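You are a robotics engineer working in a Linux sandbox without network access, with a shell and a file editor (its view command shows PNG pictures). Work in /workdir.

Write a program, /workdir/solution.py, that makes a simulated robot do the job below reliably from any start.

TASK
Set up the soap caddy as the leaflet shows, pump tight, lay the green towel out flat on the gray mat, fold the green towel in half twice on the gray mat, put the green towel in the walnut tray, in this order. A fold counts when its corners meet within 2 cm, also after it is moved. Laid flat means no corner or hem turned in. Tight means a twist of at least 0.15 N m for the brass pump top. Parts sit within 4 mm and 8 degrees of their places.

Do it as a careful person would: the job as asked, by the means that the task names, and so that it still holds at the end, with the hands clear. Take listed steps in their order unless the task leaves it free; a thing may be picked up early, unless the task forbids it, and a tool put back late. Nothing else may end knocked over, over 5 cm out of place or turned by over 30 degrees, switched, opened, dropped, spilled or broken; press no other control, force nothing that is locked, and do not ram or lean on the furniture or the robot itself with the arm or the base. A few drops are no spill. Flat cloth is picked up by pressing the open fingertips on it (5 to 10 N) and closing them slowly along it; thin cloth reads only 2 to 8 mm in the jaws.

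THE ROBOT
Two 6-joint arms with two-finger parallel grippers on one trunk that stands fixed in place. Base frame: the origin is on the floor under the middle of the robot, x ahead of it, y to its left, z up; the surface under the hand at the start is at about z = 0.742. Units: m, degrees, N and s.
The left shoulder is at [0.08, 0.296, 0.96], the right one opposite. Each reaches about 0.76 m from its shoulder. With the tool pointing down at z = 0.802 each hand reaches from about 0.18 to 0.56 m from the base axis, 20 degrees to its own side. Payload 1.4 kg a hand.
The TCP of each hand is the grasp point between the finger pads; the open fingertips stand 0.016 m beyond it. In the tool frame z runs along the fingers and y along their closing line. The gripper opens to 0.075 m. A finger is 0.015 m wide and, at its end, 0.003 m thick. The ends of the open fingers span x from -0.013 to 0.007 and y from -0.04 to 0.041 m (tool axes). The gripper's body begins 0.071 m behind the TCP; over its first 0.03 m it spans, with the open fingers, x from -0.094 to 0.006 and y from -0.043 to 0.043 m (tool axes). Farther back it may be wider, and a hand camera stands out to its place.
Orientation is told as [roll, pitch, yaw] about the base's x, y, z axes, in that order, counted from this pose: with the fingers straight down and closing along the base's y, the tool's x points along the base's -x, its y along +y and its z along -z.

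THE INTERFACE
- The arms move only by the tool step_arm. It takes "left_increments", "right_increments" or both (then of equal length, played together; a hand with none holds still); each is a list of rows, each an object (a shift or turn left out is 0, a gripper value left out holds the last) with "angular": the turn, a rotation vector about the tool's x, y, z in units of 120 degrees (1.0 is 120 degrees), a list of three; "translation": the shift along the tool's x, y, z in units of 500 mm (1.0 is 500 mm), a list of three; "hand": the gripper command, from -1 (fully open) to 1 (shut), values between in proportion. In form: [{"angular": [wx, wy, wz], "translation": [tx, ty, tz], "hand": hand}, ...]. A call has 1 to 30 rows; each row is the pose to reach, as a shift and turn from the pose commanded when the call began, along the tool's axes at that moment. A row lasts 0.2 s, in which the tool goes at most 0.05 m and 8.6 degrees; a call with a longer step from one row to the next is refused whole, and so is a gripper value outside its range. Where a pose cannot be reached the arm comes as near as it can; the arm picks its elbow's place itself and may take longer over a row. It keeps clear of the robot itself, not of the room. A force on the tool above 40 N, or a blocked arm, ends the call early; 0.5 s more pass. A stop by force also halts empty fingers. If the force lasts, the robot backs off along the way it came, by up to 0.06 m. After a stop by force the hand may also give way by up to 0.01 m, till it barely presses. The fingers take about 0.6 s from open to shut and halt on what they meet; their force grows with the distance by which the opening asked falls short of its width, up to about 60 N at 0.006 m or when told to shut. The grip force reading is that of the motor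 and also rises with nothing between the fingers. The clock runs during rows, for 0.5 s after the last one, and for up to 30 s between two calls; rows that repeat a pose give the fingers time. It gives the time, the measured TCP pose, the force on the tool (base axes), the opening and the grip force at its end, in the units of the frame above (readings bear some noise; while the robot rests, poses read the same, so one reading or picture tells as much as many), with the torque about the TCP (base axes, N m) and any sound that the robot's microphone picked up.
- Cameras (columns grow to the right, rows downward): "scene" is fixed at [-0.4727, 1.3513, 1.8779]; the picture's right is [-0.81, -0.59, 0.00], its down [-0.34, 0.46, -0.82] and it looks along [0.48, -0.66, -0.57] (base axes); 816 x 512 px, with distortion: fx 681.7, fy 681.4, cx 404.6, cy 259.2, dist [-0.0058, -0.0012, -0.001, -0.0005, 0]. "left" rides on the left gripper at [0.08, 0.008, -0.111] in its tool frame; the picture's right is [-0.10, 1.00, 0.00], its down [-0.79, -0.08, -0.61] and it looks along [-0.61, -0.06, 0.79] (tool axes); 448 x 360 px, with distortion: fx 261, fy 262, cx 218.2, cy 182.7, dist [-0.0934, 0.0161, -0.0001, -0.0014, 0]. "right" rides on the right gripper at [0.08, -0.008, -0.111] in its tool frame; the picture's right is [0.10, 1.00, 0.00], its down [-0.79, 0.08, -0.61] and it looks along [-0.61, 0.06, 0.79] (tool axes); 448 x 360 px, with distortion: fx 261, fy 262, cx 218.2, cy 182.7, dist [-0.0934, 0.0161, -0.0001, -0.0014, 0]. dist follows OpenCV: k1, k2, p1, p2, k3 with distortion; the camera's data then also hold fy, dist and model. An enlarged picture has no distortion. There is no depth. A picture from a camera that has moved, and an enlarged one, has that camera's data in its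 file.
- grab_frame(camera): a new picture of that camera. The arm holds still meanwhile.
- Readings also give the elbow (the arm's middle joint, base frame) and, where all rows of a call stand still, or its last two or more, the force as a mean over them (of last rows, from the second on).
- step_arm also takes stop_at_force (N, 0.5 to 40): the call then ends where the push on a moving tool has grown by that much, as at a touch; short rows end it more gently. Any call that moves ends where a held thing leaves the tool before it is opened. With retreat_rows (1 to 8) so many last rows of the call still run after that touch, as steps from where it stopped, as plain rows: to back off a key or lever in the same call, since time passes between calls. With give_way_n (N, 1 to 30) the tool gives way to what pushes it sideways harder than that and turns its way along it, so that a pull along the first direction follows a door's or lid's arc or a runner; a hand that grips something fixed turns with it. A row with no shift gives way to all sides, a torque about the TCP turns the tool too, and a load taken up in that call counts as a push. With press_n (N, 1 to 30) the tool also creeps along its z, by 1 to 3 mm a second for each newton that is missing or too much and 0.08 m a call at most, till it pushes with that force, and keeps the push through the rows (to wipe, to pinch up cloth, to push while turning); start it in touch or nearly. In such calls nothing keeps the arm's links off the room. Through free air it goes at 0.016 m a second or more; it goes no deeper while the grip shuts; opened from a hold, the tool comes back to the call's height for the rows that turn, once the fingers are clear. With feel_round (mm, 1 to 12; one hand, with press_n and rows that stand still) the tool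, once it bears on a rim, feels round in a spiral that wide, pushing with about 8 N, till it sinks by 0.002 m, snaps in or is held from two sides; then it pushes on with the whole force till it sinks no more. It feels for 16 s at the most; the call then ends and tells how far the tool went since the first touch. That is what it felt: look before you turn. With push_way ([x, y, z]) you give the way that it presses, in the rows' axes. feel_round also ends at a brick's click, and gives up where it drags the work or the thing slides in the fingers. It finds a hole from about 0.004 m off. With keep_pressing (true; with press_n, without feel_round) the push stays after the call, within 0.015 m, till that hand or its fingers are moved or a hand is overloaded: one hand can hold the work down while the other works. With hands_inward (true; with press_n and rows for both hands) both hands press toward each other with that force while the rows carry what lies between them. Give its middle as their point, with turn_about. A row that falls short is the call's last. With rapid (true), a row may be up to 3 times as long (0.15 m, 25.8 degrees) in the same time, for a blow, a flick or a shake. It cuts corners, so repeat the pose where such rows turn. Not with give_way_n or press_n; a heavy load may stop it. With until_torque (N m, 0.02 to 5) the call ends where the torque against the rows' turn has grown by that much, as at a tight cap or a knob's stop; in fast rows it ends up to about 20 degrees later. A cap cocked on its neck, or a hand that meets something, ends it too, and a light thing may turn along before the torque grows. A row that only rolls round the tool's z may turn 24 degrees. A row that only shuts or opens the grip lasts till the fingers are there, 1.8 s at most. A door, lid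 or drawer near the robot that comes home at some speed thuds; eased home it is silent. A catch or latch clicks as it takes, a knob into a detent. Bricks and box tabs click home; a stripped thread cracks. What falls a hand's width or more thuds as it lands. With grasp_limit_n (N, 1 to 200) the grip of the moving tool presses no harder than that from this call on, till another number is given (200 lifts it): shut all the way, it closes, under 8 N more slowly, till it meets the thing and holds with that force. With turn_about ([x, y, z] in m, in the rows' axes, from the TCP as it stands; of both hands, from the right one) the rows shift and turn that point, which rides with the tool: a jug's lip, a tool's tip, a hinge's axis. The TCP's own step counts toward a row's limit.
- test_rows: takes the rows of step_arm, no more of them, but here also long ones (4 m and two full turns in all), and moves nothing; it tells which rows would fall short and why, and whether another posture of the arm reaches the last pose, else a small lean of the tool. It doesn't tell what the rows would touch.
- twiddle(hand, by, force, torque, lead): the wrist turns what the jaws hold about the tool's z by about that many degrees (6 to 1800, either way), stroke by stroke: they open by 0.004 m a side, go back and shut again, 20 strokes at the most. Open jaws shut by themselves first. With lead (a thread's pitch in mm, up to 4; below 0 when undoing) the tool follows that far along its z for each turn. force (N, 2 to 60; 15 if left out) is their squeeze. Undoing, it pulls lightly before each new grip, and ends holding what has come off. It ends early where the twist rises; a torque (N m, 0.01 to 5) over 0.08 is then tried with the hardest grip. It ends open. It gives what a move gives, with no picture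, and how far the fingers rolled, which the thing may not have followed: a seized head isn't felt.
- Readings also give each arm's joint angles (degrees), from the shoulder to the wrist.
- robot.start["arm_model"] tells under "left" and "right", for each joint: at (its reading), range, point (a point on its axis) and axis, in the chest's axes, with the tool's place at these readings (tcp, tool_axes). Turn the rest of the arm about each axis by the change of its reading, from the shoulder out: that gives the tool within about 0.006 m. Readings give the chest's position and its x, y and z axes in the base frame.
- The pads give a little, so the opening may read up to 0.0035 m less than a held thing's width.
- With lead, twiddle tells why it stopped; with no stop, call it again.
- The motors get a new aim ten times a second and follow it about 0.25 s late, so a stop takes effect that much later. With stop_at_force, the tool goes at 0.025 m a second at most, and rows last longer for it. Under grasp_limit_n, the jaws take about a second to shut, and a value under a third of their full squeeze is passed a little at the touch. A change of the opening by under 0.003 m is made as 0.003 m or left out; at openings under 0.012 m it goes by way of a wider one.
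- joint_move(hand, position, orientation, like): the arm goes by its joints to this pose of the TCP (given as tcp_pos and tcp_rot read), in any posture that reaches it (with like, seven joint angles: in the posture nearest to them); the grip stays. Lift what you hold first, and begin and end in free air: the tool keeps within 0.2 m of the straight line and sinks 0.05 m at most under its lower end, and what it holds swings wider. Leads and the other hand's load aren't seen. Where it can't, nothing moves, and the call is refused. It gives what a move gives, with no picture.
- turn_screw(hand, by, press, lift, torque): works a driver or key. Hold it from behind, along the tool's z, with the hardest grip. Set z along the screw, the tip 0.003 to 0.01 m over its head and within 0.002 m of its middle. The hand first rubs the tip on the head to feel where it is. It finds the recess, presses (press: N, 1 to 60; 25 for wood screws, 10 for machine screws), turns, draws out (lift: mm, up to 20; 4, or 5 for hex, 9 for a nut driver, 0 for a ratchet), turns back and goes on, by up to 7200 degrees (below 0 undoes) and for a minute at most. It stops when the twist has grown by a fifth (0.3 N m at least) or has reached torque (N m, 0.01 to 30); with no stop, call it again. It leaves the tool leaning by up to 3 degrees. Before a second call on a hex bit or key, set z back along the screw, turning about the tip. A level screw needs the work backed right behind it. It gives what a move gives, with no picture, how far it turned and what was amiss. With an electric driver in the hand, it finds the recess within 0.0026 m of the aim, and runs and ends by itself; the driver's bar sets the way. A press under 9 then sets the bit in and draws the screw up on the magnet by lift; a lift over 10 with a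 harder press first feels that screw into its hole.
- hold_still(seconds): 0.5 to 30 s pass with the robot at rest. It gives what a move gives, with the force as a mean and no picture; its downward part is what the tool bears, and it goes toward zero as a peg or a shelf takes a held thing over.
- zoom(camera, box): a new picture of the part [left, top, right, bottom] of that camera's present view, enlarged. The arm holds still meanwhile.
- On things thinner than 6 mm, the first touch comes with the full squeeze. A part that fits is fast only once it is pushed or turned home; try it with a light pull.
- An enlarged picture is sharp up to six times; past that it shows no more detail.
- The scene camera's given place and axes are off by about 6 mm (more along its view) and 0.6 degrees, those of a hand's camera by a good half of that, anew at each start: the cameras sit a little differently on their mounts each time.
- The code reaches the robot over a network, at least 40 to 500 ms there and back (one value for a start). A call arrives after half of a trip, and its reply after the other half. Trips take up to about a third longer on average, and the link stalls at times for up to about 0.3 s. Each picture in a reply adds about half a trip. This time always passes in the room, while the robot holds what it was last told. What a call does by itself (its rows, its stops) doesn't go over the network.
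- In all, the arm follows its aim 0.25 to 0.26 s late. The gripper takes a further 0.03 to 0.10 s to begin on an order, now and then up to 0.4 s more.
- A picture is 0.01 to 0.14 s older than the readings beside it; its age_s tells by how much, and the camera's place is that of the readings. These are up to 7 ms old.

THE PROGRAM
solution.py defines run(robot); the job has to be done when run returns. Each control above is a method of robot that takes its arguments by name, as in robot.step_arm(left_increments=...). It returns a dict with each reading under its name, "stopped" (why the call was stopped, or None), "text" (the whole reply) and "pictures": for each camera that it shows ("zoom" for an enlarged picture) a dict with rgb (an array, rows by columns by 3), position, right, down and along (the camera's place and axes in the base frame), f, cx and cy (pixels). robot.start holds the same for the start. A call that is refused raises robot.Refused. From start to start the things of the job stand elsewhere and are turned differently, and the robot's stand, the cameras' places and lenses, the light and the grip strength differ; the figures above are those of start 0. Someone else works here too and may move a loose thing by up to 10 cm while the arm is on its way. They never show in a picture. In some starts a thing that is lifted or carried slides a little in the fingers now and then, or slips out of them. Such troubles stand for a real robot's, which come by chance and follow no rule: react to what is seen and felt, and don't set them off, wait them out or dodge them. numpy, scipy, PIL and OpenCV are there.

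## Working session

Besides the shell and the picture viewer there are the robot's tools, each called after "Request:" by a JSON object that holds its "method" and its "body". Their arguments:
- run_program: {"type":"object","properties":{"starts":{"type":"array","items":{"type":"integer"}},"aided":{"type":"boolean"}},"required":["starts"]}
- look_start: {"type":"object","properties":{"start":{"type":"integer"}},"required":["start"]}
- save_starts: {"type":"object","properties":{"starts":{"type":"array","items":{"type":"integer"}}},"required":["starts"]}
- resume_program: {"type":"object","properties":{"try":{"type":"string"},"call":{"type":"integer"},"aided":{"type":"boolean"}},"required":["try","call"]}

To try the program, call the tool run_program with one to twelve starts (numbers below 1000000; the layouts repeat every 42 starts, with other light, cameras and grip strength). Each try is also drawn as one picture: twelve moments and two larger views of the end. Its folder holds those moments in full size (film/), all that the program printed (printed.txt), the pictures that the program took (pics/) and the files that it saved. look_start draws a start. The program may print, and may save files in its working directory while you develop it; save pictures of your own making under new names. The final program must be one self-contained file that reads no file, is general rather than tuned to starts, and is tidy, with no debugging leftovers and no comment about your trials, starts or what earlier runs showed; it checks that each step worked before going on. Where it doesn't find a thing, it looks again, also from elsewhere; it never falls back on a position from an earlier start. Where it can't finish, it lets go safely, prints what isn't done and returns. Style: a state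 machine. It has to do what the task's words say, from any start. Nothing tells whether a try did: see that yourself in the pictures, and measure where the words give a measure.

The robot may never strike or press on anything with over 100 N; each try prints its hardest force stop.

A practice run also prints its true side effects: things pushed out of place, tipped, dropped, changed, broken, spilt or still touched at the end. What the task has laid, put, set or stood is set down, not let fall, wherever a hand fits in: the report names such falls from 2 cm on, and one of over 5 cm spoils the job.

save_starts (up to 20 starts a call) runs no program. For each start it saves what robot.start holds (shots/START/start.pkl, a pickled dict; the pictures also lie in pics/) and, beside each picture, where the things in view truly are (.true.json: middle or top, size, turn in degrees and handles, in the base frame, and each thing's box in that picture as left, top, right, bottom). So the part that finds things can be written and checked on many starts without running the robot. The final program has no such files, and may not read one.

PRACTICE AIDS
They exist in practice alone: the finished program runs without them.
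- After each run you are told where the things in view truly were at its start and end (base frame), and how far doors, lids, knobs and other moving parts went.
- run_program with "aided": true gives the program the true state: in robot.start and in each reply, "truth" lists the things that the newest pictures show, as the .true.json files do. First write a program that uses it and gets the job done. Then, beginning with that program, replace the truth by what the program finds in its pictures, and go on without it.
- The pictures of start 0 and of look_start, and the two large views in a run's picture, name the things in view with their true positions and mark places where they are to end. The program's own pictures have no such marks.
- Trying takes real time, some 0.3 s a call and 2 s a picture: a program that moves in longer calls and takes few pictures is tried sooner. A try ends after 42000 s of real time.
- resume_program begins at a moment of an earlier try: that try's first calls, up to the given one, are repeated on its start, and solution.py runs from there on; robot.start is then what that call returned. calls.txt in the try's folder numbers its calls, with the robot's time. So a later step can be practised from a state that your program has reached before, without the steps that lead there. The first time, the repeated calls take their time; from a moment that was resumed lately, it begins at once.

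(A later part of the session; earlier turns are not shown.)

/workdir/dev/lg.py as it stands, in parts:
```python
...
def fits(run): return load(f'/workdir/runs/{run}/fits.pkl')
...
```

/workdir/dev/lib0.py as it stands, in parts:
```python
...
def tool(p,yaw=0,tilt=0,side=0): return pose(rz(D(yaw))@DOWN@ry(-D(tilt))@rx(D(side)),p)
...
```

```bash
cd /workdir/runs; cut -c1-300 054_start21/out.txt | head -90
```

```text
== find the things call 0 t=0 cpu=0
== seat the bottle call 35 t=56 cpu=26
confirm bottle 0.63 0.63 [0.4 3.2 5.9] [-0.7 -0.4  0.  -1. ]
plan bottle 1.7 1.4 True
confirm bottle 0.6 [-0.8  0.6 -0.1  1.8]
confirm bottle 0.61 [ 1.  -0.1  0.  -1.8]
 grip 0.0499 H 0.64 [-0.5 -1.3 -3.3] B 0.68 4 H 0.73 [ 0.1 -0.3 -3. ] r28 r28 B 0.68 4 H 0.74 [ 0.  -0.1  3.2] r28 r17 down [ 1.8 -0.   0.6]
caddy 0.82 [-1.2 -0.  -1. ] confirm bottle 0.71 0.69 [  1.    1.  -11.4] [ 0.7 -0.4  0.1 -4.6]
 filled True [ 0.7 -0.4  0.1] [ 0.  -0.  -0.3]
== seat the pump call 72 t=126 cpu=28
confirm pump 0.83 0.83 [ -0.7 -10.6  -5.5] [-0.4  0.6 -0.2 -2.8]
plan pump 2.1 0.8 True
confirm pump 0.73 [ 0.4 -0.3 -0.3 -9.5]
confirm pump 0.66 [-1.  -0.8 -0.5 -8.6]
 grip 0.0285 H 0.54 [ 0.1 -0.3 -5.4] B 0.0 6 H 0.62 [-0.1 -0.5 -7.2] r28 r5 B 0.1 7 H 0.59 [ 0.3 -0.6 -4. ] r4 r2 down [ 0.5 -0.1  0.6]
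caddy 0.84 [-0.2 -0.6  2.6] confirm pump 0.68 0.68 [-0.4  0.2  3.2] [-1.   0.4 -0.2 -3.9]
 filled True [-1.   0.4  0. ] [ 1.  -0.2  0. ]
== tighten the pump call 113 t=180 cpu=31
confirm pump 0.6 [ -0.7   0.5  -0.1 -31.5]
confirm pump 0.44 [ 0.8 -0.1  0.1 23.5]
confirm pump 0.57 [-0.3  0.   0.1  0.5]
confirm pump 0.43 [ 0.2 -0.1  0.1 14.6]
confirm pump 0.57 [ 0.3  0.   0.  21.7]
confirm pump 0.45 [ 0.4 -0.3  0.   1.9]
   [195] stopped in row 11 (left hand): the held thing left the tool; the commanded pose is now the measured one
confirm pump 0.19 [-0.9 -4.1  0.1 66.8]
caddy 0.8 [-0.4  0.2 -1.5] confirm pump 0.13 0.66 [   3.9 -133.7 -104.4] [-11.    6.9   4.1 811.8]
 filled False [-11.2   7.3   0. ] [-4.3 -8.5  0. ]
== seat the bottle call 205 t=357 cpu=34
caddy 0.76 [ 0.  -0.4 -1.3] confirm bottle 0.17 0.46 [   4.5  -71.7 -162.8] [ 1.7  3.2  4.5 10.5]
 filled False [2.2 2.8 4.6] [-4.  -9.4  0.3]
plan bottle 1.9 1.1 True
confirm bottle 0.63 [ 2.1 -1.8  0.   5.3]
confirm bottle 0.66 [-0.3  0.3  0.   6.2]
 grip 0.0501 H 0.27 [ 0.1 -0.5 10.9] B 0.82 2 H 0.35 [ 0.1  0.1 -8.9] r28 r28 B 0.79 4 H 0.31 [-0.3 -1.2 -6. ] r28 r28 down [ 0.2  1.9 -0.2]
lost pump
caddy 0.8 [-0.2  1.3  4.5] confirm bottle 0.56 0.56 [ 1.3 -6.4  2.3] [ 0.5 -0.6  0.1 -5.3]
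 filled True [ 0.5 -0.6  0.1] [-0.   0.  -0.3]
== seat the pump call 268 t=447 cpu=45
confirm pump 0.32 0.44 [  6.2 172.   58.7] [  4.7   0.6   6.2 -47.2]
plan pump 2.0 0.1 True
confirm pump 0.24 [ 0.2  0.4  0.1 40.3]
Setback in "seat the pump": the pump has moved
== set down call 276 t=466 cpu=47
== let go call 276 t=466 cpu=47
== seat the pump call 276 t=466 cpu=47
confirm pump 0.31 0.34 [   5.2  155.2 -157.8] [ -5.9  -2.8   0.1 -50.2]
plan pump 2.2 0.1 True
confirm pump 0.3 [ 5.6  3.5  0.1 57.6]
confirm pump 0.26 [-0.3  0.9  0.  26.3]
Setback in "seat the pump": the pump has moved
== set down call 287 t=481 cpu=49
== let go call 287 t=481 cpu=49
== seat the pump call 287 t=481 cpu=49
confirm pump 0.24 0.38 [  -4.8 -140.8 -280.6] [  2.8  -1.2  -4.8 -72. ]
plan pump 2.5 0.1 True
confirm pump 0.33 [-6.3  3.5 -0.1  2.5]
confirm pump 0.32 [-5.2  0.3 -0.  -8.1]
   [302] stopped in row 1 (left hand): the held thing left the tool; the commanded pose is now the measured one
 grip 0.0179Setback in "seat the pump": the jaws missed the pump
== set down call 302 t=502 cpu=51
== let go call 302 t=502 cpu=51
== seat the pump call 304 t=506 cpu=51
confirm pump 0.26 0.37 [  -1.9 -149.   -52.9] [  9.3  -6.2  -1.9 -27.4]
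plan pump 3.0 0.4 True
confirm pump 0.38 [-5.2  4.8 -0.  -7.3]
confirm pump 0.33 [ -0.8  -0.2  -0.2 196.9]
 grip 0.0285 H 0.1 [-0.1 -0.6  0.1] r7 B 0.46 5 SLID 0.11 H 0.33 [ -22.9   22.  -145.6] r28 r19 down [ 0.4  0.2 -1.6]
caddy 0.64 [ 0.2  0.1 -1.6] confirm pump 0.04 0.14 [   9.5 -196.9 -317.1] [-13.7  -3.6   9.3 -15.8]
lost pump
confirm pump 0.43 0.59 [  5.6  -7.2 -45.1] [  -1.8   -2.3    6.  -235.2]
plan pump 0.1 0.0 True
confirm pump 0.48 [ -0.5   0.4   0.1 -58. ]
confirm pump 0.49 [-0.5  1.1 -0.2 -8.8]
 grip 0.0285 SLID 0.21 H 0.38 [ -19.3   11.9 -148. ]Setback in "seat the pump": no clear way for the left arm
== set down call 379 t=615 cpu=64
Setback in "set down": no clear way for the left arm
== let go call 380 t=618 cpu=64
   [381] stopped in row 3 (left hand): the force on the tool changed by as much as was asked; the commanded pose now lies on the row's line, as far along as the tool got
== withdraw call 382 t=621 cpu=64
Not done: pump on and tight, candle in its pocket, dish in its pocket, soap in the dish
```

```bash
cd /workdir/dev; cat > lq.py <<'EOF'
import pickle,sys,numpy as np
np.set_printoptions(precision=1,suppress=True,linewidth=200)
def load(run):
    f=open(f'/workdir/runs/{run}/log.pkl','rb'); L=[]
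    while True:
        try: L.append(pickle.load(f))
        except Exception: return L
if __name__=='__main__':
    a,b=map(int,sys.argv[2].split('-')); side=sys.argv[3] if len(sys.argv)>3 else 'left'
    for n,name,kw,r in load(sys.argv[1]):
        if a<=n<=b:
            if name=='zoom':
                print(n,'zoom',[(t['name'].split()[-1],t.get('centre'),t.get('yaw'),t.get('tilt')) for t in r.get('truth') or [] if t['name'].endswith(tuple(sys.argv[4:]) or ('bottle','top'))]); continue
            rows=kw.get(side+'_increments') or []
            print(n,len(rows),np.array(r[side+'_tcp_pos'])*1e3,r[side+'_tcp_rot'],'F',r[side+'_contact_force'],'T',r[side+'_wrist_torque'],'w',r[side+'_grip_width'],r[side+'_gripper_force'],(r['stopped'] or '')[:40])
EOF
python lq.py 054_start21 183-200; python - <<'EOF'
import pickle
f=open('/workdir/runs/054_start11/fits.pkl','rb')
while True:
    try: n,P,tool,cam,op,poses=pickle.load(f)
    except Exception: break
    if 84<n<110: print(n,[len(p) for p in P],round(op,3),tool[:3,2].round(2), [ (p.min(0).round(),p.max(0).round()) for p in P if len(p)])
EOF
```

```text
183 5 [536.8 339.  851.6] [0.8, -8.6, -84.9] F [7.0, -0.3, 2.6] T [-0.01, 0.05, 0.08] w 0.0285 28.4 
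184 5 [534.7 339.3 851.4] [0.6, -8.2, -112.0] F [6.2, 0.1, 2.1] T [-0.12, -0.1, 0.09] w 0.0285 29.1 
185 2 [533.6 341.3 849.4] [0.3, -8.1, -112.6] F [3.2, -0.2, 0.6] T [-0.08, 0.03, 0.07] w 0.075 0.1 
186 4 [534.  341.8 893.9] [-0.2, -8.2, -112.5] F [-2.2, -0.8, -2.7] T [-0.02, -0.08, 0.05] w 0.075 0.1 
187 26 [532.5 345.4 908.6] [-1.6, -7.7, 82.7] F [7.3, 0.7, 1.8] T [-0.06, 0.05, -0.07] w 0.046 0.0 
188 zoom [('bottle', [0.533, 0.344, 0.793], -1.0, 0), ('top', [0.528, 0.336, 0.831], -122.0, 0)]
189 1 [525.2 345.8 899.5] [0.7, -7.5, 83.1] F [3.4, 1.4, 1.7] T [-0.08, -0.02, -0.08] w 0.046 0.0 
190 5 [527.8 346.3 852.3] [0.2, -7.4, 83.2] F [0.2, -0.4, 1.7] T [0.06, 0.04, 0.03] w 0.046 0.0 
191 2 [529.4 346.3 851.8] [-0.4, -7.4, 83.3] F [7.0, -0.4, 4.2] T [0.06, 0.15, 0.02] w 0.029 28.4 
192 5 [531.7 345.9 851.6] [-0.7, -7.4, 56.3] F [-12.6, -1.3, -0.7] T [0.0, 0.02, 0.06] w 0.029 28.4 
193 6 [534.9 346.5 851.3] [-0.7, -8.3, 26.8] F [-2.1, -0.7, -0.2] T [0.01, 0.09, 0.24] w 0.0288 34.2 
194 6 [538.6 345.2 851.3] [-0.2, -9.1, -3.6] F [-0.5, -0.7, 0.7] T [0.13, 0.16, 0.39] w 0.0288 33.6 
195 11 [541.1 341.  849.3] [-0.4, -10.1, -24.2] F [0.0, 0.3, -0.3] T [0.01, -0.02, 0.02] w 0.0 8.9 stopped in row 11 (left hand): the held 
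196 2 [539.  339.1 850.7] [-0.8, -9.9, -24.0] F [-1.6, -0.2, -0.4] T [-0.09, 0.0, 0.01] w 0.0747 0.0 
197 4 [542.6 339.3 903.3] [-0.5, -10.6, -24.1] F [-8.4, -1.4, -1.8] T [-0.03, -0.09, 0.02] w 0.0747 0.1 
198 19 [526.9 342.6 895.2] [0.8, -8.1, 121.8] F [10.7, 1.5, 0.8] T [-0.03, 0.03, -0.06] w 0.0458 0.1 
199 zoom [('bottle', [0.527, 0.348, 0.798], 1.0, 10), ('top', [0.512, 0.351, 0.834], 179.0, 10)]
200 1 [516.3 362.  926.7] [-0.1, -4.2, 117.1] F [1.3, 0.2, 0.9] T [0.05, -0.03, 0.02] w 0.0458 0.1 
86 [131] 0.06 [ 0.1   0.33 -0.94] [(array([145.,  52.]), array([239., 280.]))]
89 [91] 0.06 [ 0.37 -0.2  -0.91] [(array([143., 104.]), array([239., 260.]))]
86 [132] 0.06 [ 0.1   0.33 -0.94] [(array([145.,  52.]), array([239., 280.]))]
89 [90] 0.06 [ 0.37 -0.2  -0.91] [(array([143., 104.]), array([239., 260.]))]
91 [73] 0.044 [-0.31  0.66 -0.69] [(array([146.,  18.]), array([276., 162.]))]
95 [32] 0.044 [-0.38  0.64 -0.67] [(array([146.,  77.]), array([270., 194.]))]
99 [146] 0.044 [ 0.08 -0.04 -1.  ] [(array([171.,  65.]), array([291., 295.]))]
102 [126] 0.044 [ 0.57 -0.29 -0.76] [(array([159.,  76.]), array([270., 293.]))]
99 [148] 0.044 [ 0.08 -0.04 -1.  ] [(array([171.,  64.]), array([291., 296.]))]
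102 [125] 0.044 [ 0.58 -0.29 -0.76] [(array([159.,  76.]), array([270., 292.]))]
104 [63] 0.044 [-0.35  0.65 -0.67] [(array([140.,  12.]), array([273., 165.]))]
108 [21] 0.044 [-0.39  0.64 -0.67] [(array([147.,  99.]), array([269., 204.]))]
```

View /workdir/runs/054_start21/film.png

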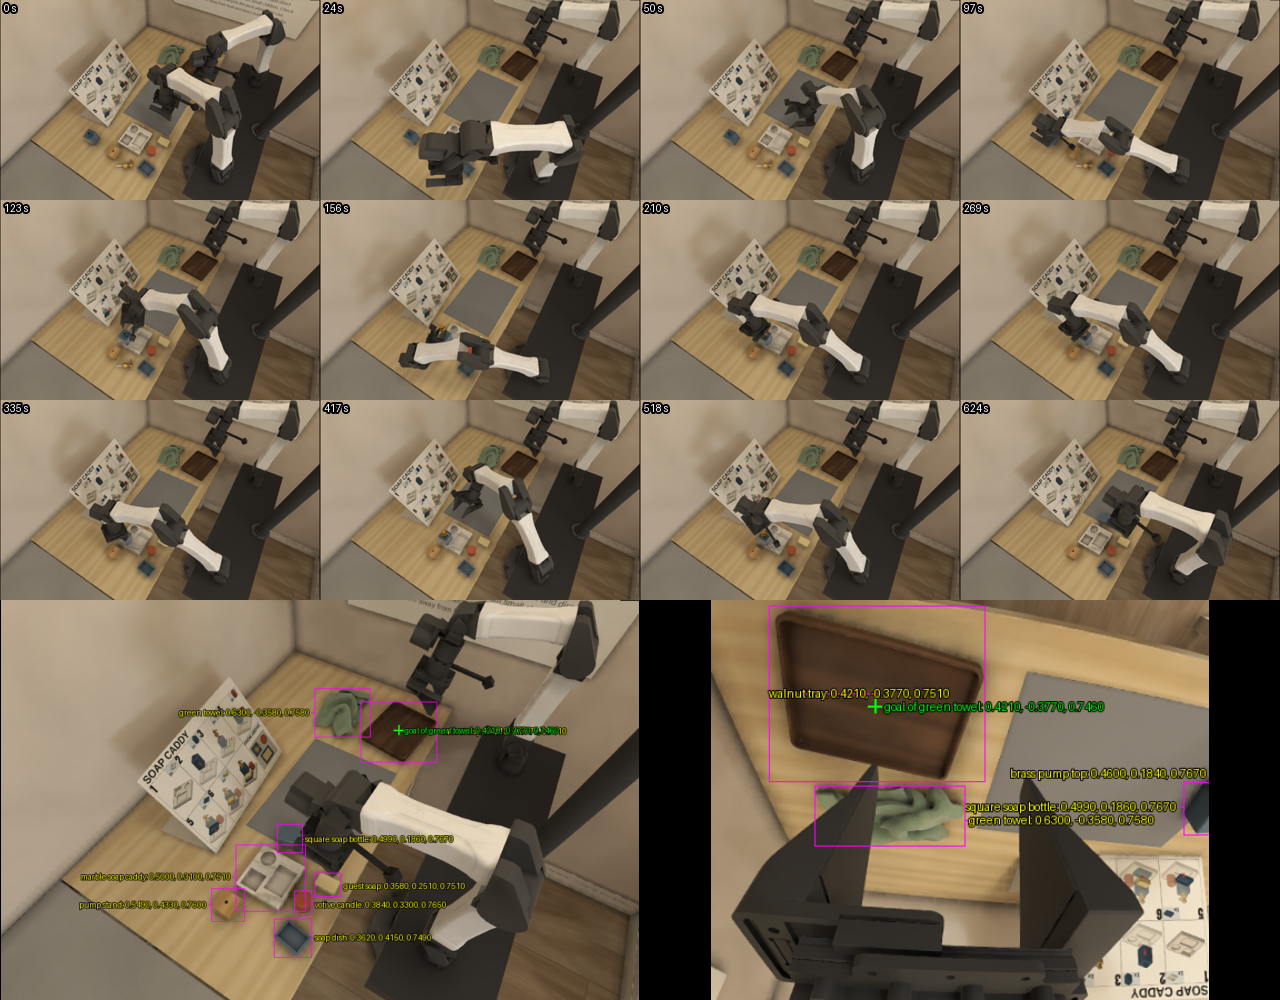

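```bash
cd /workdir/dev; cat > tq2.py <<'EOF'
import glob,sys
from lq import *
for d in sorted(sum((glob.glob('/workdir/runs/%s_*'%p) for p in sys.argv[1:]),[])):
    L=load(d.split('/')[-1]); out=[]; prev=None
    for n,name,kw,r in L:
        if name=='step_arm':
            if 'until_torque' in kw:
                t=r['left_wrist_torque'][2]; s='torque' in (r['stopped'] or '')
                a=(prev['left_tcp_rot'][2]-r['left_tcp_rot'][2]+180)%360-180
                out.append((n,t,s,a,prev['left_wrist_torque'][2]))
            prev=r
    base=np.percentile([o[1] for o in out],[5,50,85]) if out else 0
    print(d[-12:],np.round(base*100),' '.join('%d:%.0f>%.0f%s/%.0f'%(n,p*100,t*100,'*'*s,a) for n,t,s,a,p in out if s or t>.13))
EOF
python tq2.py 053 054
```

```text
/053_start10 [ 7. 11. 13.] 188:10>14/27 200:-3>20/26 201:20>33/29 202:33>26/20
/053_start11 [ 8. 11. 13.] 162:11>15/34 164:10>14/31 235:10>37/29 236:37>58/18
/053_start12 [ 8. 11. 14.] 170:12>15/30 185:13>14/30 190:8>15/27 219:13>14/28 230:3>14/27 231:14>33/29 232:33>36/20
/053_start14 [ 3. 10. 13.] 239:9>14/31 243:12>15/26 259:13>34/26 268:5>-3*/14 269:-3>2*/2
s/053_start2 0 
/053_start21 [ 3.  9. 11.] 247:0>19/26 248:19>17/31 249:17>-4*/7 250:-4>-3*/1
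/053_start22 [ 6. 11. 12.] 340:11>22/30 341:22>49/26 342:49>41/21
/053_start25 [ 9. 11. 14.] 175:7>14/31 205:11>15/28 234:13>14/27 237:10>16/27 248:10>32/29 249:32>29/20
/053_start32 [ 7. 10. 13.] 190:9>14/27 191:14>14/27 221:10>20/26 222:20>31/28 223:31>44/19
/053_start39 [ 8. 10. 13.] 165:8>14/30 216:9>30/26 217:30>59/18
s/053_start8 [ 8. 11. 13.] 164:11>14/27 175:11>15/33 202:-3>22/29 203:22>50/32 204:50>31/21
s/053_start9 [ 6.  8. 12.] 153:8>14/27 206:11>24/29 207:24>32/28 208:32>46/20
/054_start11 0 
s/054_start2 [ 5. 10. 12.] 303:12>15/31 376:11>23/30 377:23>-2*/22 378:-2>3*/2
/054_start21 [ 5. 10. 11.] 193:6>24/30 194:24>39/30
/054_start55 [ 2.  9. 13.] 190:12>14/30 219:8>33/29 220:33>22/21 228:5>-1*/0 229:-1>-3*/2
/054_start58 [ 4. 10. 13.] 174:9>14/28 217:13>34/29 218:34>40/20
/054_start59 [ 6.  9. 13.] 160:9>15/28 164:12>14/27 204:9>23/30 205:23>52/29 206:52>39/21
/054_start62 [ 2. 10. 12.] 244:2>25/26 245:25>-4*/22 246:-4>-1*/2
/054_start65 [ 6.  9. 12.] 212:3>0*/23 213:0>6*/1
/054_start66 [ 0.  8. 13.] 187:7>14/26 227:-2>18/29 228:18>35/32 229:35>18/21 240:1>-2*/10 241:-2>0*/2
/054_start68 [ 7. 11. 13.] 295:-2>15/30 313:10>14/28 327:13>15/32 374:10>34/28 375:34>31/20
/054_start69 [ 8. 11. 13.] 161:3>14/27 166:11>15/27 197:7>30/26 198:30>50/18
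/054_start70 [ 8. 10. 13.] 161:11>14/27 170:5>15/26 215:0>27/28 216:27>37/20
```

```bash
cd /workdir/runs; cut -c1-230 054_start2/out.txt | head -120
```

```text
== find the things call 0 t=0 cpu=0
== seat the bottle call 35 t=54 cpu=27
confirm bottle 0.24 0.37 [   6.9 -190.9   -9.8] [ 7.7  6.5 -0.  12. ]
lost bottle
confirm bottle 0.21 0.27 [  2.5  82.  262.2] [ 6.6  4.  -0.   1.4]
lost bottle
confirm bottle 0.08 0.35 [ -0.7 -94.2 104.7] [-0.8 -0.1 -0.  -5.3]
lost bottle
confirm bottle 0.22 0.27 [-8.6 12.2 42. ] [  6.4   5.1  -0.  -45.7]
lost bottle
Setback in "seat the bottle": the bottle could not be made out
== set down call 147 t=253 cpu=54
== let go call 147 t=253 cpu=54
== seat the bottle call 147 t=253 cpu=54
confirm bottle 0.08 0.29 [ -2.   13.  133.3] [  6.7   4.3  -0.  -22.1]
lost bottle
lost stand
confirm bottle 0.51 0.7 [ 4.6 12.  -9. ] [ 4.9  2.4  4.6 52.4]
plan bottle 0.2 0.1 True
confirm bottle 0.56 [-6.  -2.9 -0.  11.9]
confirm bottle 0.59 [-1.3  1.2 -0.  -8.7]
 grip 0.0499 H 0.45 [ -0.2   1.  -18.9] B 0.81 8 H 0.57 [-0.5 -0.2 -7.1] r28 r28 B 0.78 9 H 0.56 [-0.4  0.2 -7.3] r28 r24 down [-0.1  1.1  0.9]
lost stand
caddy 0.8 [ 0.7 -0.5  1.7] confirm bottle 0.72 0.67 [ 1.5  0.2 12.8] [-0.3  0.5  0.1 -1.5]
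 filled True [-0.3  0.5  0.1] [ 0.   0.  -0.1]
== seat the pump call 208 t=339 cpu=60
lost candle
lost stand
confirm pump 0.15 0.51 [  -1.3  -56.3 -201.1] [  11.8    6.2   -1.2 -599.3]
plan pump 5.0 2.7 True
confirm pump 0.03 [-6.4 -2.6 -0.   2.8]
Setback in "seat the pump": the pump has moved
== set down call 224 t=365 cpu=63
== let go call 224 t=365 cpu=63
== seat the pump call 225 t=368 cpu=63
lost candle
lost stand
confirm pump 0.07 0.77 [ -3.2  16.5 229. ] [-12.9  -6.3  -3.2  18.7]
plan pump 6.4 4.1 True
confirm pump 0.57 [-0.   2.3  0.8 -3.7]
confirm pump 0.55 [-2.7 -1.1  0.3  5.2]
 grip 0.0285 H 0.56 [ 0.2 -0.5 -1.8] B 0.34 4 H 0.56 [ 0.1 -0.1  3.1] r28 r4 B 0.0 5 H 0.56 [ 0.2 -0.2  4.4] r3 r-2 down [-0.5  0.4  3.4]
 r3 B 0.1 5 H 0.56 [ 0.2 -0.1  0.8] r3 r-2 down [0.7 0.3 0.7]
 r4 B 0.1 7 H 0.55 [0.1 0.  3.7] r4 r-2 down [ 0.8 -0.8  0.4]
caddy 0.83 [-1.  -1.2 -2.5] confirm pump 0.67 0.67 [-0.1  0.3  4.6] [ 0.1  0.3 -0.1  2.1]
 filled True [0.1 0.3 0. ] [-0.9  0.7  0. ]
== tighten the pump call 293 t=455 cpu=69
confirm pump 0.56 [-1.6  1.3 -0.1 14. ]
confirm pump 0.57 [ 0.8 -0.   0.  22.6]
confirm pump 0.42 [ -0.2  -0.3  -0.1 -20.8]
confirm pump 0.58 [-0.1 -0.  -0.1 -1.1]
confirm pump 0.43 [ 0.6 -0.5 -0.  13.9]
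confirm pump 0.54 [-0.3  0.6 -0.1 -9.1]
   [377] stopped in row 5 (left hand): the torque grew by the amount asked; the commanded pose is now the measured one
   [378] stopped in row 4 (left hand): the torque grew by the amount asked; the commanded pose is now the measured one
caddy 0.71 [  0.6   1.6 -42.6] confirm pump 0.58 0.62 [-0.1 17.5 17.5] [  2.9  -2.4   0.7 146.9]
 filled True [ 2.3 -0.9 -0.4] [-1.  -0.8  0. ]
height 0.07864396233772386
== seat the candle call 386 t=628 cpu=73
confirm candle 0.44 0.55 [-0.   5.6 -9.7] [  7.8   1.6  -0.  -48.4]
 wick 0.9203683034135117 0.36626196
plan candle 0.0 0.0 True
confirm candle 0.69 [-8.4 -1.5  0.   0. ]
confirm candle 0.71 [ 0.4 -1.4 -0.  -0. ]
 grip 0.0407 H 0.55 [-0.6  0.1 -6. ] B 0.71 6 H 0.62 [-0.  -0.  -0.6] r13 r12 B 0.7 5 H 0.61 [-0.1  0.2 -0.2] r12 r10 down [-2.7 -1.2  6.9]
 r12 B 0.7 7 H 0.59 [ 0.4 -0.3  2.5] r12 r9 down [-0.8 -0.6  0.9]
caddy 0.61 [ 1.  -0.4 -8.7] confirm candle 0.78 0.77 [ 1.   5.8 15.7] [ 1.1  0.5 -0.   0. ]
 wick 0.9180797588795188 0.23760507
 filled True [ 1.1  0.5 -0. ] [-0. -0.  0.]
== seat the dish call 441 t=698 cpu=75
confirm dish 0.51 0.67 [ -0.7 210.4  20.6] [-1.1  0.2  0.  -0.1]
plan dish 2.5 1.4 True
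confirm dish 0.73 [-1.  -1.  -0.1  4.2]
confirm dish 0.7 [ 0.1 -0.3 -0.1 -2.9]
 grip 0.0554 H 0.64 [ 0.9  1.4 12. ] B 0.23 3 H 0.59 [ 0.1 -0.   2.7] r11 r11 B 0.34 5 H 0.59 [ 0.1 -0.1  2.5] r11 r3 down [-2.3  0.8 -0.9]
caddy 0.64 [-1.4 -1.2 -3.5] confirm dish 0.61 0.61 [-0.3  4.2  8.4] [ 1.  -0.7 -0.   5. ]
 filled True [ 1.  -0.7 -0. ] [0.  0.  0.3]
== seat the soap call 482 t=750 cpu=77
confirm soap 0.48 0.58 [2.7 3.8 4.4] [ 0.3 -2.8  2.9 -0. ]
plan soap 2.3 1.0 True
confirm soap 0.59 [-2.4  1.7 -0.1  0.3]
confirm soap 0.57 [ 0.4 -0.8 -0.1 -0.2]
 grip 0.0006Setback in "seat the soap": the jaws missed the soap
== set down call 498 t=773 cpu=77
== let go call 498 t=773 cpu=77
== seat the soap call 500 t=777 cpu=77
confirm soap 0.19 0.58 [-1.5 -6.1  8.9] [-1.6  6.8  0.  -4.8]
lost soap
confirm soap 0.59 0.59 [  0.8 -10.4   4.2] [-0.6 -1.   0.  30. ]
plan soap 2.3 1.0 True
confirm soap 0.63 [ 0.5 -0.5  0.1  0.2]
confirm soap 0.06 [  4.8   2.5  -0.  -61.5]
Setback in "seat the soap": the soap has moved
== set down call 522 t=805 cpu=79
== let go call 522 t=805 cpu=79
== seat the soap call 523 t=807 cpu=79
confirm soap 0.04 0.06 [  6.3 218.8  72. ] [  6.2   3.    0.  -19.9]
lost soap
confirm soap 0.61 0.62 [ -0.2 -14.4   2.7] [-0.6  0.9 -0.  -2.7]
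plan soap 2.2 1.0 True
confirm soap 0.64 [-0.6 -1.5  0.   1.8]
confirm soap 0.65 [-1.8  0.3 -0.  -0. ]
 grip 0.039 H 0.53 [-0.3  0.4 12.7] B 0.51 6 H 0.4 [-0.   0.2  2.4] r12 r12 B 0.51 6 H 0.47 [0.1 0.  4.2] r11 r2 down [-1.7  0.1  0.4]
caddy 0.79 [-2.  -0.3  6. ] confirm soap 0.59 0.58 [1.3 2.6 0.8] [-1.5  0.2  0.2 -6.7]
 filled True [-1.5  0.2  0.2] [-0.   0.  -0.4]
== check the caddy call 574 t=871 cpu=81
caddy 0.75 [-0.4  0.6  2. ] check {'bottle': np.float64(0.64), 'candle': np.float64(0.74), 'dish': np.float64(0.8), 'soap': np.float64(0.66), 'pump': np.float64(0.57)}
== find the tray call 578 t=877 cpu=82
mat [-3.8  0.6 -1. ] -0.5; caddy [-1.4 -0.9  0.3] -0.1; bottle [-1.3 -0.2  0.4] 0.8; candle [-0.4 -0.7  0.3] -44.1; dish [-1.8  0.4  0.3] 0.2; soap [-0.3  0.6 -0.5] -0.2; stand [ 2.8  2.2 -0.1] -3.1; pump [ 0.8 -1.6  0.6] -3.3; tr
== withdraw call 578 t=877 cpu=82
All done
```

```bash
cd /workdir/runs; for s in 55 58 59 62 65 66 68 69 70; do echo "--- $s: downs $(grep -o ' down' 054_start$s/out.txt | wc -l) plans $(grep -c '^plan' 054_start$s/out.txt)"; grep -E "Setback|lost|SLID|filled False|stopped in.*(left the|force)|^check" 054_start$s/out.txt | cut -c1-200; done; grep -oh " r-\?[0-9]*" 054_*/out.txt | sort | uniq -c | sort -k2 | awk '{printf "%s:%s ",$2,$1}'
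```

```text
--- 55: downs 5 plans 6
lost candle
--- 58: downs 7 plans 5
--- 59: downs 5 plans 5
--- 62: downs 10 plans 5
--- 65: downs 7 plans 5
 grip 0.0393 H 0.36 [0.3 0.9 7.4] B 0.63 6 H 0.4 [  0.5  -0.2 -20.8] r12 r12 B 0.54 8 SLID 0.35 H 0.51 [ -3.    7.9 -66.5] r13 r8 down [-2.6  1.1 -0.9]
--- 66: downs 11 plans 5
--- 68: downs 18 plans 7
Setback in "seat the pump": the pump does not go in
--- 69: downs 5 plans 5
--- 70: downs 10 plans 5
r:14 r-0:8 r-1:7 r-2:4 r-4:1 r0:11 r1:9 r10:5 r11:11 r12:18 r13:18 r14:11 r15:11 r16:3 r17:4 r18:3 r19:3 r2:13 r21:3 r24:6 r25:2 r26:1 r27:2 r28:55 r3:12 r4:35 r5:16 r6:19 r7:6 r8:12 r9:22 
```

```bash
cd /workdir/dev; python - <<'EOF'
import pickle,numpy as np
np.set_printoptions(precision=0,suppress=True,linewidth=220)
for r in ('052_start2','053_start2','054_start2','053_start21','054_start21','053_start11','054_start11'):
    d=pickle.load(open(f'/workdir/runs/{r}/cp_35.pkl','rb'))
    print(r,d['arms']['left']['values']*1e3)
    print('    ',{k:(v[:2,3]*1e3).round().tolist() for k,v in d['things'].items() if v is not None})
EOF
cat replay.py; du -sh /workdir/runs; df -h /workdir | tail -1
```

```text
052_start2 [  0.   3.  -5. 126.  18. -20.  -3.  -2.   6.   0.  -3.   0.  -1.  -0.  -1.   3.  -2.   1.   4.  25.   3.  -4.   1.   1.   1.  -0.   1.]
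     {'mat': [402.0, 55.0], 'caddy': [399.0, 361.0], 'bottle': [558.0, 449.0], 'candle': [386.0, 502.0], 'dish': [296.0, 515.0], 'soap': [264.0, 347.0], 'stand': [475.0, 530.0], 'pump': [530.0, 589.0], 'leaflet': [637.0, 240.0]}
053_start2 [  0.   4.  -8. 129.  18. -18.  -3.  -1.  13.   1.  -2.   1.  -1.  -1.  -1.   3.  -3.   2.   4.  25.   3.  -3.   0.   2.   1.  -0.   1.]
     {'mat': [401.0, 55.0], 'caddy': [399.0, 361.0], 'bottle': [558.0, 449.0], 'candle': [385.0, 502.0], 'dish': [295.0, 515.0], 'soap': [263.0, 347.0], 'stand': [475.0, 530.0], 'pump': [531.0, 588.0], 'leaflet': [637.0, 239.0]}
054_start2 [ -1.   4.  -9. 129.  18. -19.  -3.  -1.  13.   1.  -2.   1.  -0.  -1.  -1.   3.  -3.   3.   3.  25.   4.  -3.  -0.   2.   1.  -0.   1.]
     {'mat': [401.0, 56.0], 'caddy': [399.0, 361.0], 'bottle': [558.0, 449.0], 'candle': [386.0, 502.0], 'dish': [296.0, 515.0], 'soap': [264.0, 347.0], 'stand': [475.0, 530.0], 'pump': [531.0, 589.0], 'leaflet': [637.0, 239.0]}
053_start21 [ -1.  -3.  -8.  14. -13. -62.   5.  -2.   1.  -1.  -2.  -1.  -1.  -5.  -9.   2.  -1.   4.   4.   2.   1.  -1.   0.   0.   1.   0.  -1.]
     {'mat': [508.0, 5.0], 'caddy': [502.0, 311.0], 'bottle': [696.0, 433.0], 'candle': [386.0, 330.0], 'dish': [364.0, 417.0], 'soap': [360.0, 251.0], 'stand': [551.0, 434.0], 'pump': [470.0, 464.0], 'leaflet': [709.0, 124.0]}
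054_start21 [ -3.  -1.  -8.  12. -13. -62.   4.  -2.   2.  -1.  -2.  -1.  -1.  -3.  -3.   1.  -2.   4.   4.   7.   1.  -0.  -0.   1.   6.  -2.   3.]
     {'mat': [513.0, 5.0], 'caddy': [507.0, 311.0], 'bottle': [701.0, 433.0], 'candle': [391.0, 330.0], 'dish': [369.0, 417.0], 'soap': [365.0, 251.0], 'stand': [556.0, 434.0], 'pump': [475.0, 464.0], 'leaflet': [714.0, 124.0]}
053_start11 [ -1.   2.  -7.   2.   3. -27.   2.  -4.   4.  -1.  -2.   0.  -0.   1.   0.   2.  -8.  -4.   1.  -3.   2.  -2.   1.   1.   1.   0.  -1.]
     {'mat': [454.0, 105.0], 'caddy': [451.0, 410.0], 'bottle': [360.0, 631.0], 'candle': [302.0, 440.0], 'dish': [309.0, 556.0], 'soap': [319.0, 369.0], 'stand': [501.0, 534.0], 'pump': [473.0, 623.0], 'leaflet': [681.0, 330.0]}
054_start11 [ -1.   3.  -5.   1.   4. -29.   1.  -4.   2.   1.  -2.   2.  -0.   1.   0.   2.  -7.  -4.   1.  -3.   2.  -3.   2.   1.   1.   0.  -1.]
     {'mat': [455.0, 105.0], 'caddy': [451.0, 411.0], 'bottle': [360.0, 631.0], 'candle': [302.0, 440.0], 'dish': [309.0, 556.0], 'soap': [319.0, 369.0], 'stand': [501.0, 534.0], 'pump': [472.0, 624.0], 'leaflet': [682.0, 331.0]}
import sys,pickle,glob,os
sys.path.insert(0,'/workdir/dev')
for _f in ('/workdir/dev/sol.py','/workdir/dev/rec.py'): exec(compile(open(_f).read(),_f,'exec'))
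def rundir(r): return sorted(glob.glob(f'/workdir/runs/*{r}'))[-1]
def read_log(run):
    out=[]; f=open(rundir(run)+'/log.pkl','rb')
    while True:
        try: out.append(pickle.load(f))
        except EOFError: return out
class End(BaseException): pass
class Replay:
    offline=True
    class Refused(Exception): pass
    def __init__(s,run,at=None):
        s.dir=rundir(run); L=read_log(run); s.log={e[0]:e for e in L}; s.start=L[0][3]; s.n=L[0][0] if at is None else at; s.views={}
        F=sorted(glob.glob(s.dir+'/pics/*zoom.png'),key=lambda f:int(os.path.basename(f).split('_')[0])); Z=[e[0] for e in L if e[1]=='zoom']
        s.files=dict(zip(Z,F[len(F)-len(Z):]))
    def get(s,n):
        r=dict(s.log[n][3])
        r['pictures']={k:dict(p,rgb=cv2.imread(s.files[n])[:,:,::-1]) for k,p in r['pictures'].items() if k=='zoom'}
        return r
    def __getattr__(s,name):
        if name.startswith('__'): raise AttributeError(name)
        def call(**kw):
            s.n+=1
            if s.n not in s.log: raise End()
            if name=='zoom':
                while s.log[s.n][1]!='zoom':
                    s.n+=1
                    if s.n not in s.log: raise End()
            elif s.log[s.n][1]=='zoom':
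                s.n-=1; return s.get(max(k for k in s.log if k<=s.n and s.log[k][1]!='zoom'))
            return s.get(s.n)
        return call
def draw(view,things=(),k=1,text=None):
    im=cv2.resize(np.clip(view.rgb[:,:,::-1]*(.7+.3*view.free[...,None]),0,255).astype(np.uint8),None,fx=k,fy=k,interpolation=cv2.INTER_CUBIC)
    for t in things:
        if t.pose is None: continue
        P,_,_=view.outline(t,t.pose); P=P[view.shows(P,others(things,t))]
        for u in view.project(P): cv2.circle(im,tuple(np.round((u+.5)*k-.5).astype(int).tolist()),1,(0,255,0),-1)
    cv2.putText(im,str(text or getattr(view,'n','')),(3,14),0,.5,(0,255,255),1)
    return im
def sheet(ims,cols,out='/workdir/dev/a.png',scale=1):
    h=max(i.shape[0] for i in ims); w=max(i.shape[1] for i in ims); M=np.zeros((-(-len(ims)//cols)*h,cols*w,3),np.uint8)
    for k,i in enumerate(ims): M[k//cols*h:k//cols*h+i.shape[0],k%cols*w:k%cols*w+i.shape[1]]=i
    cv2.imwrite(out,cv2.resize(M,None,fx=scale,fy=scale,interpolation=cv2.INTER_AREA))
407M	/workdir/runs
/dev/vda        252G  2.0G   80G   3% /
```

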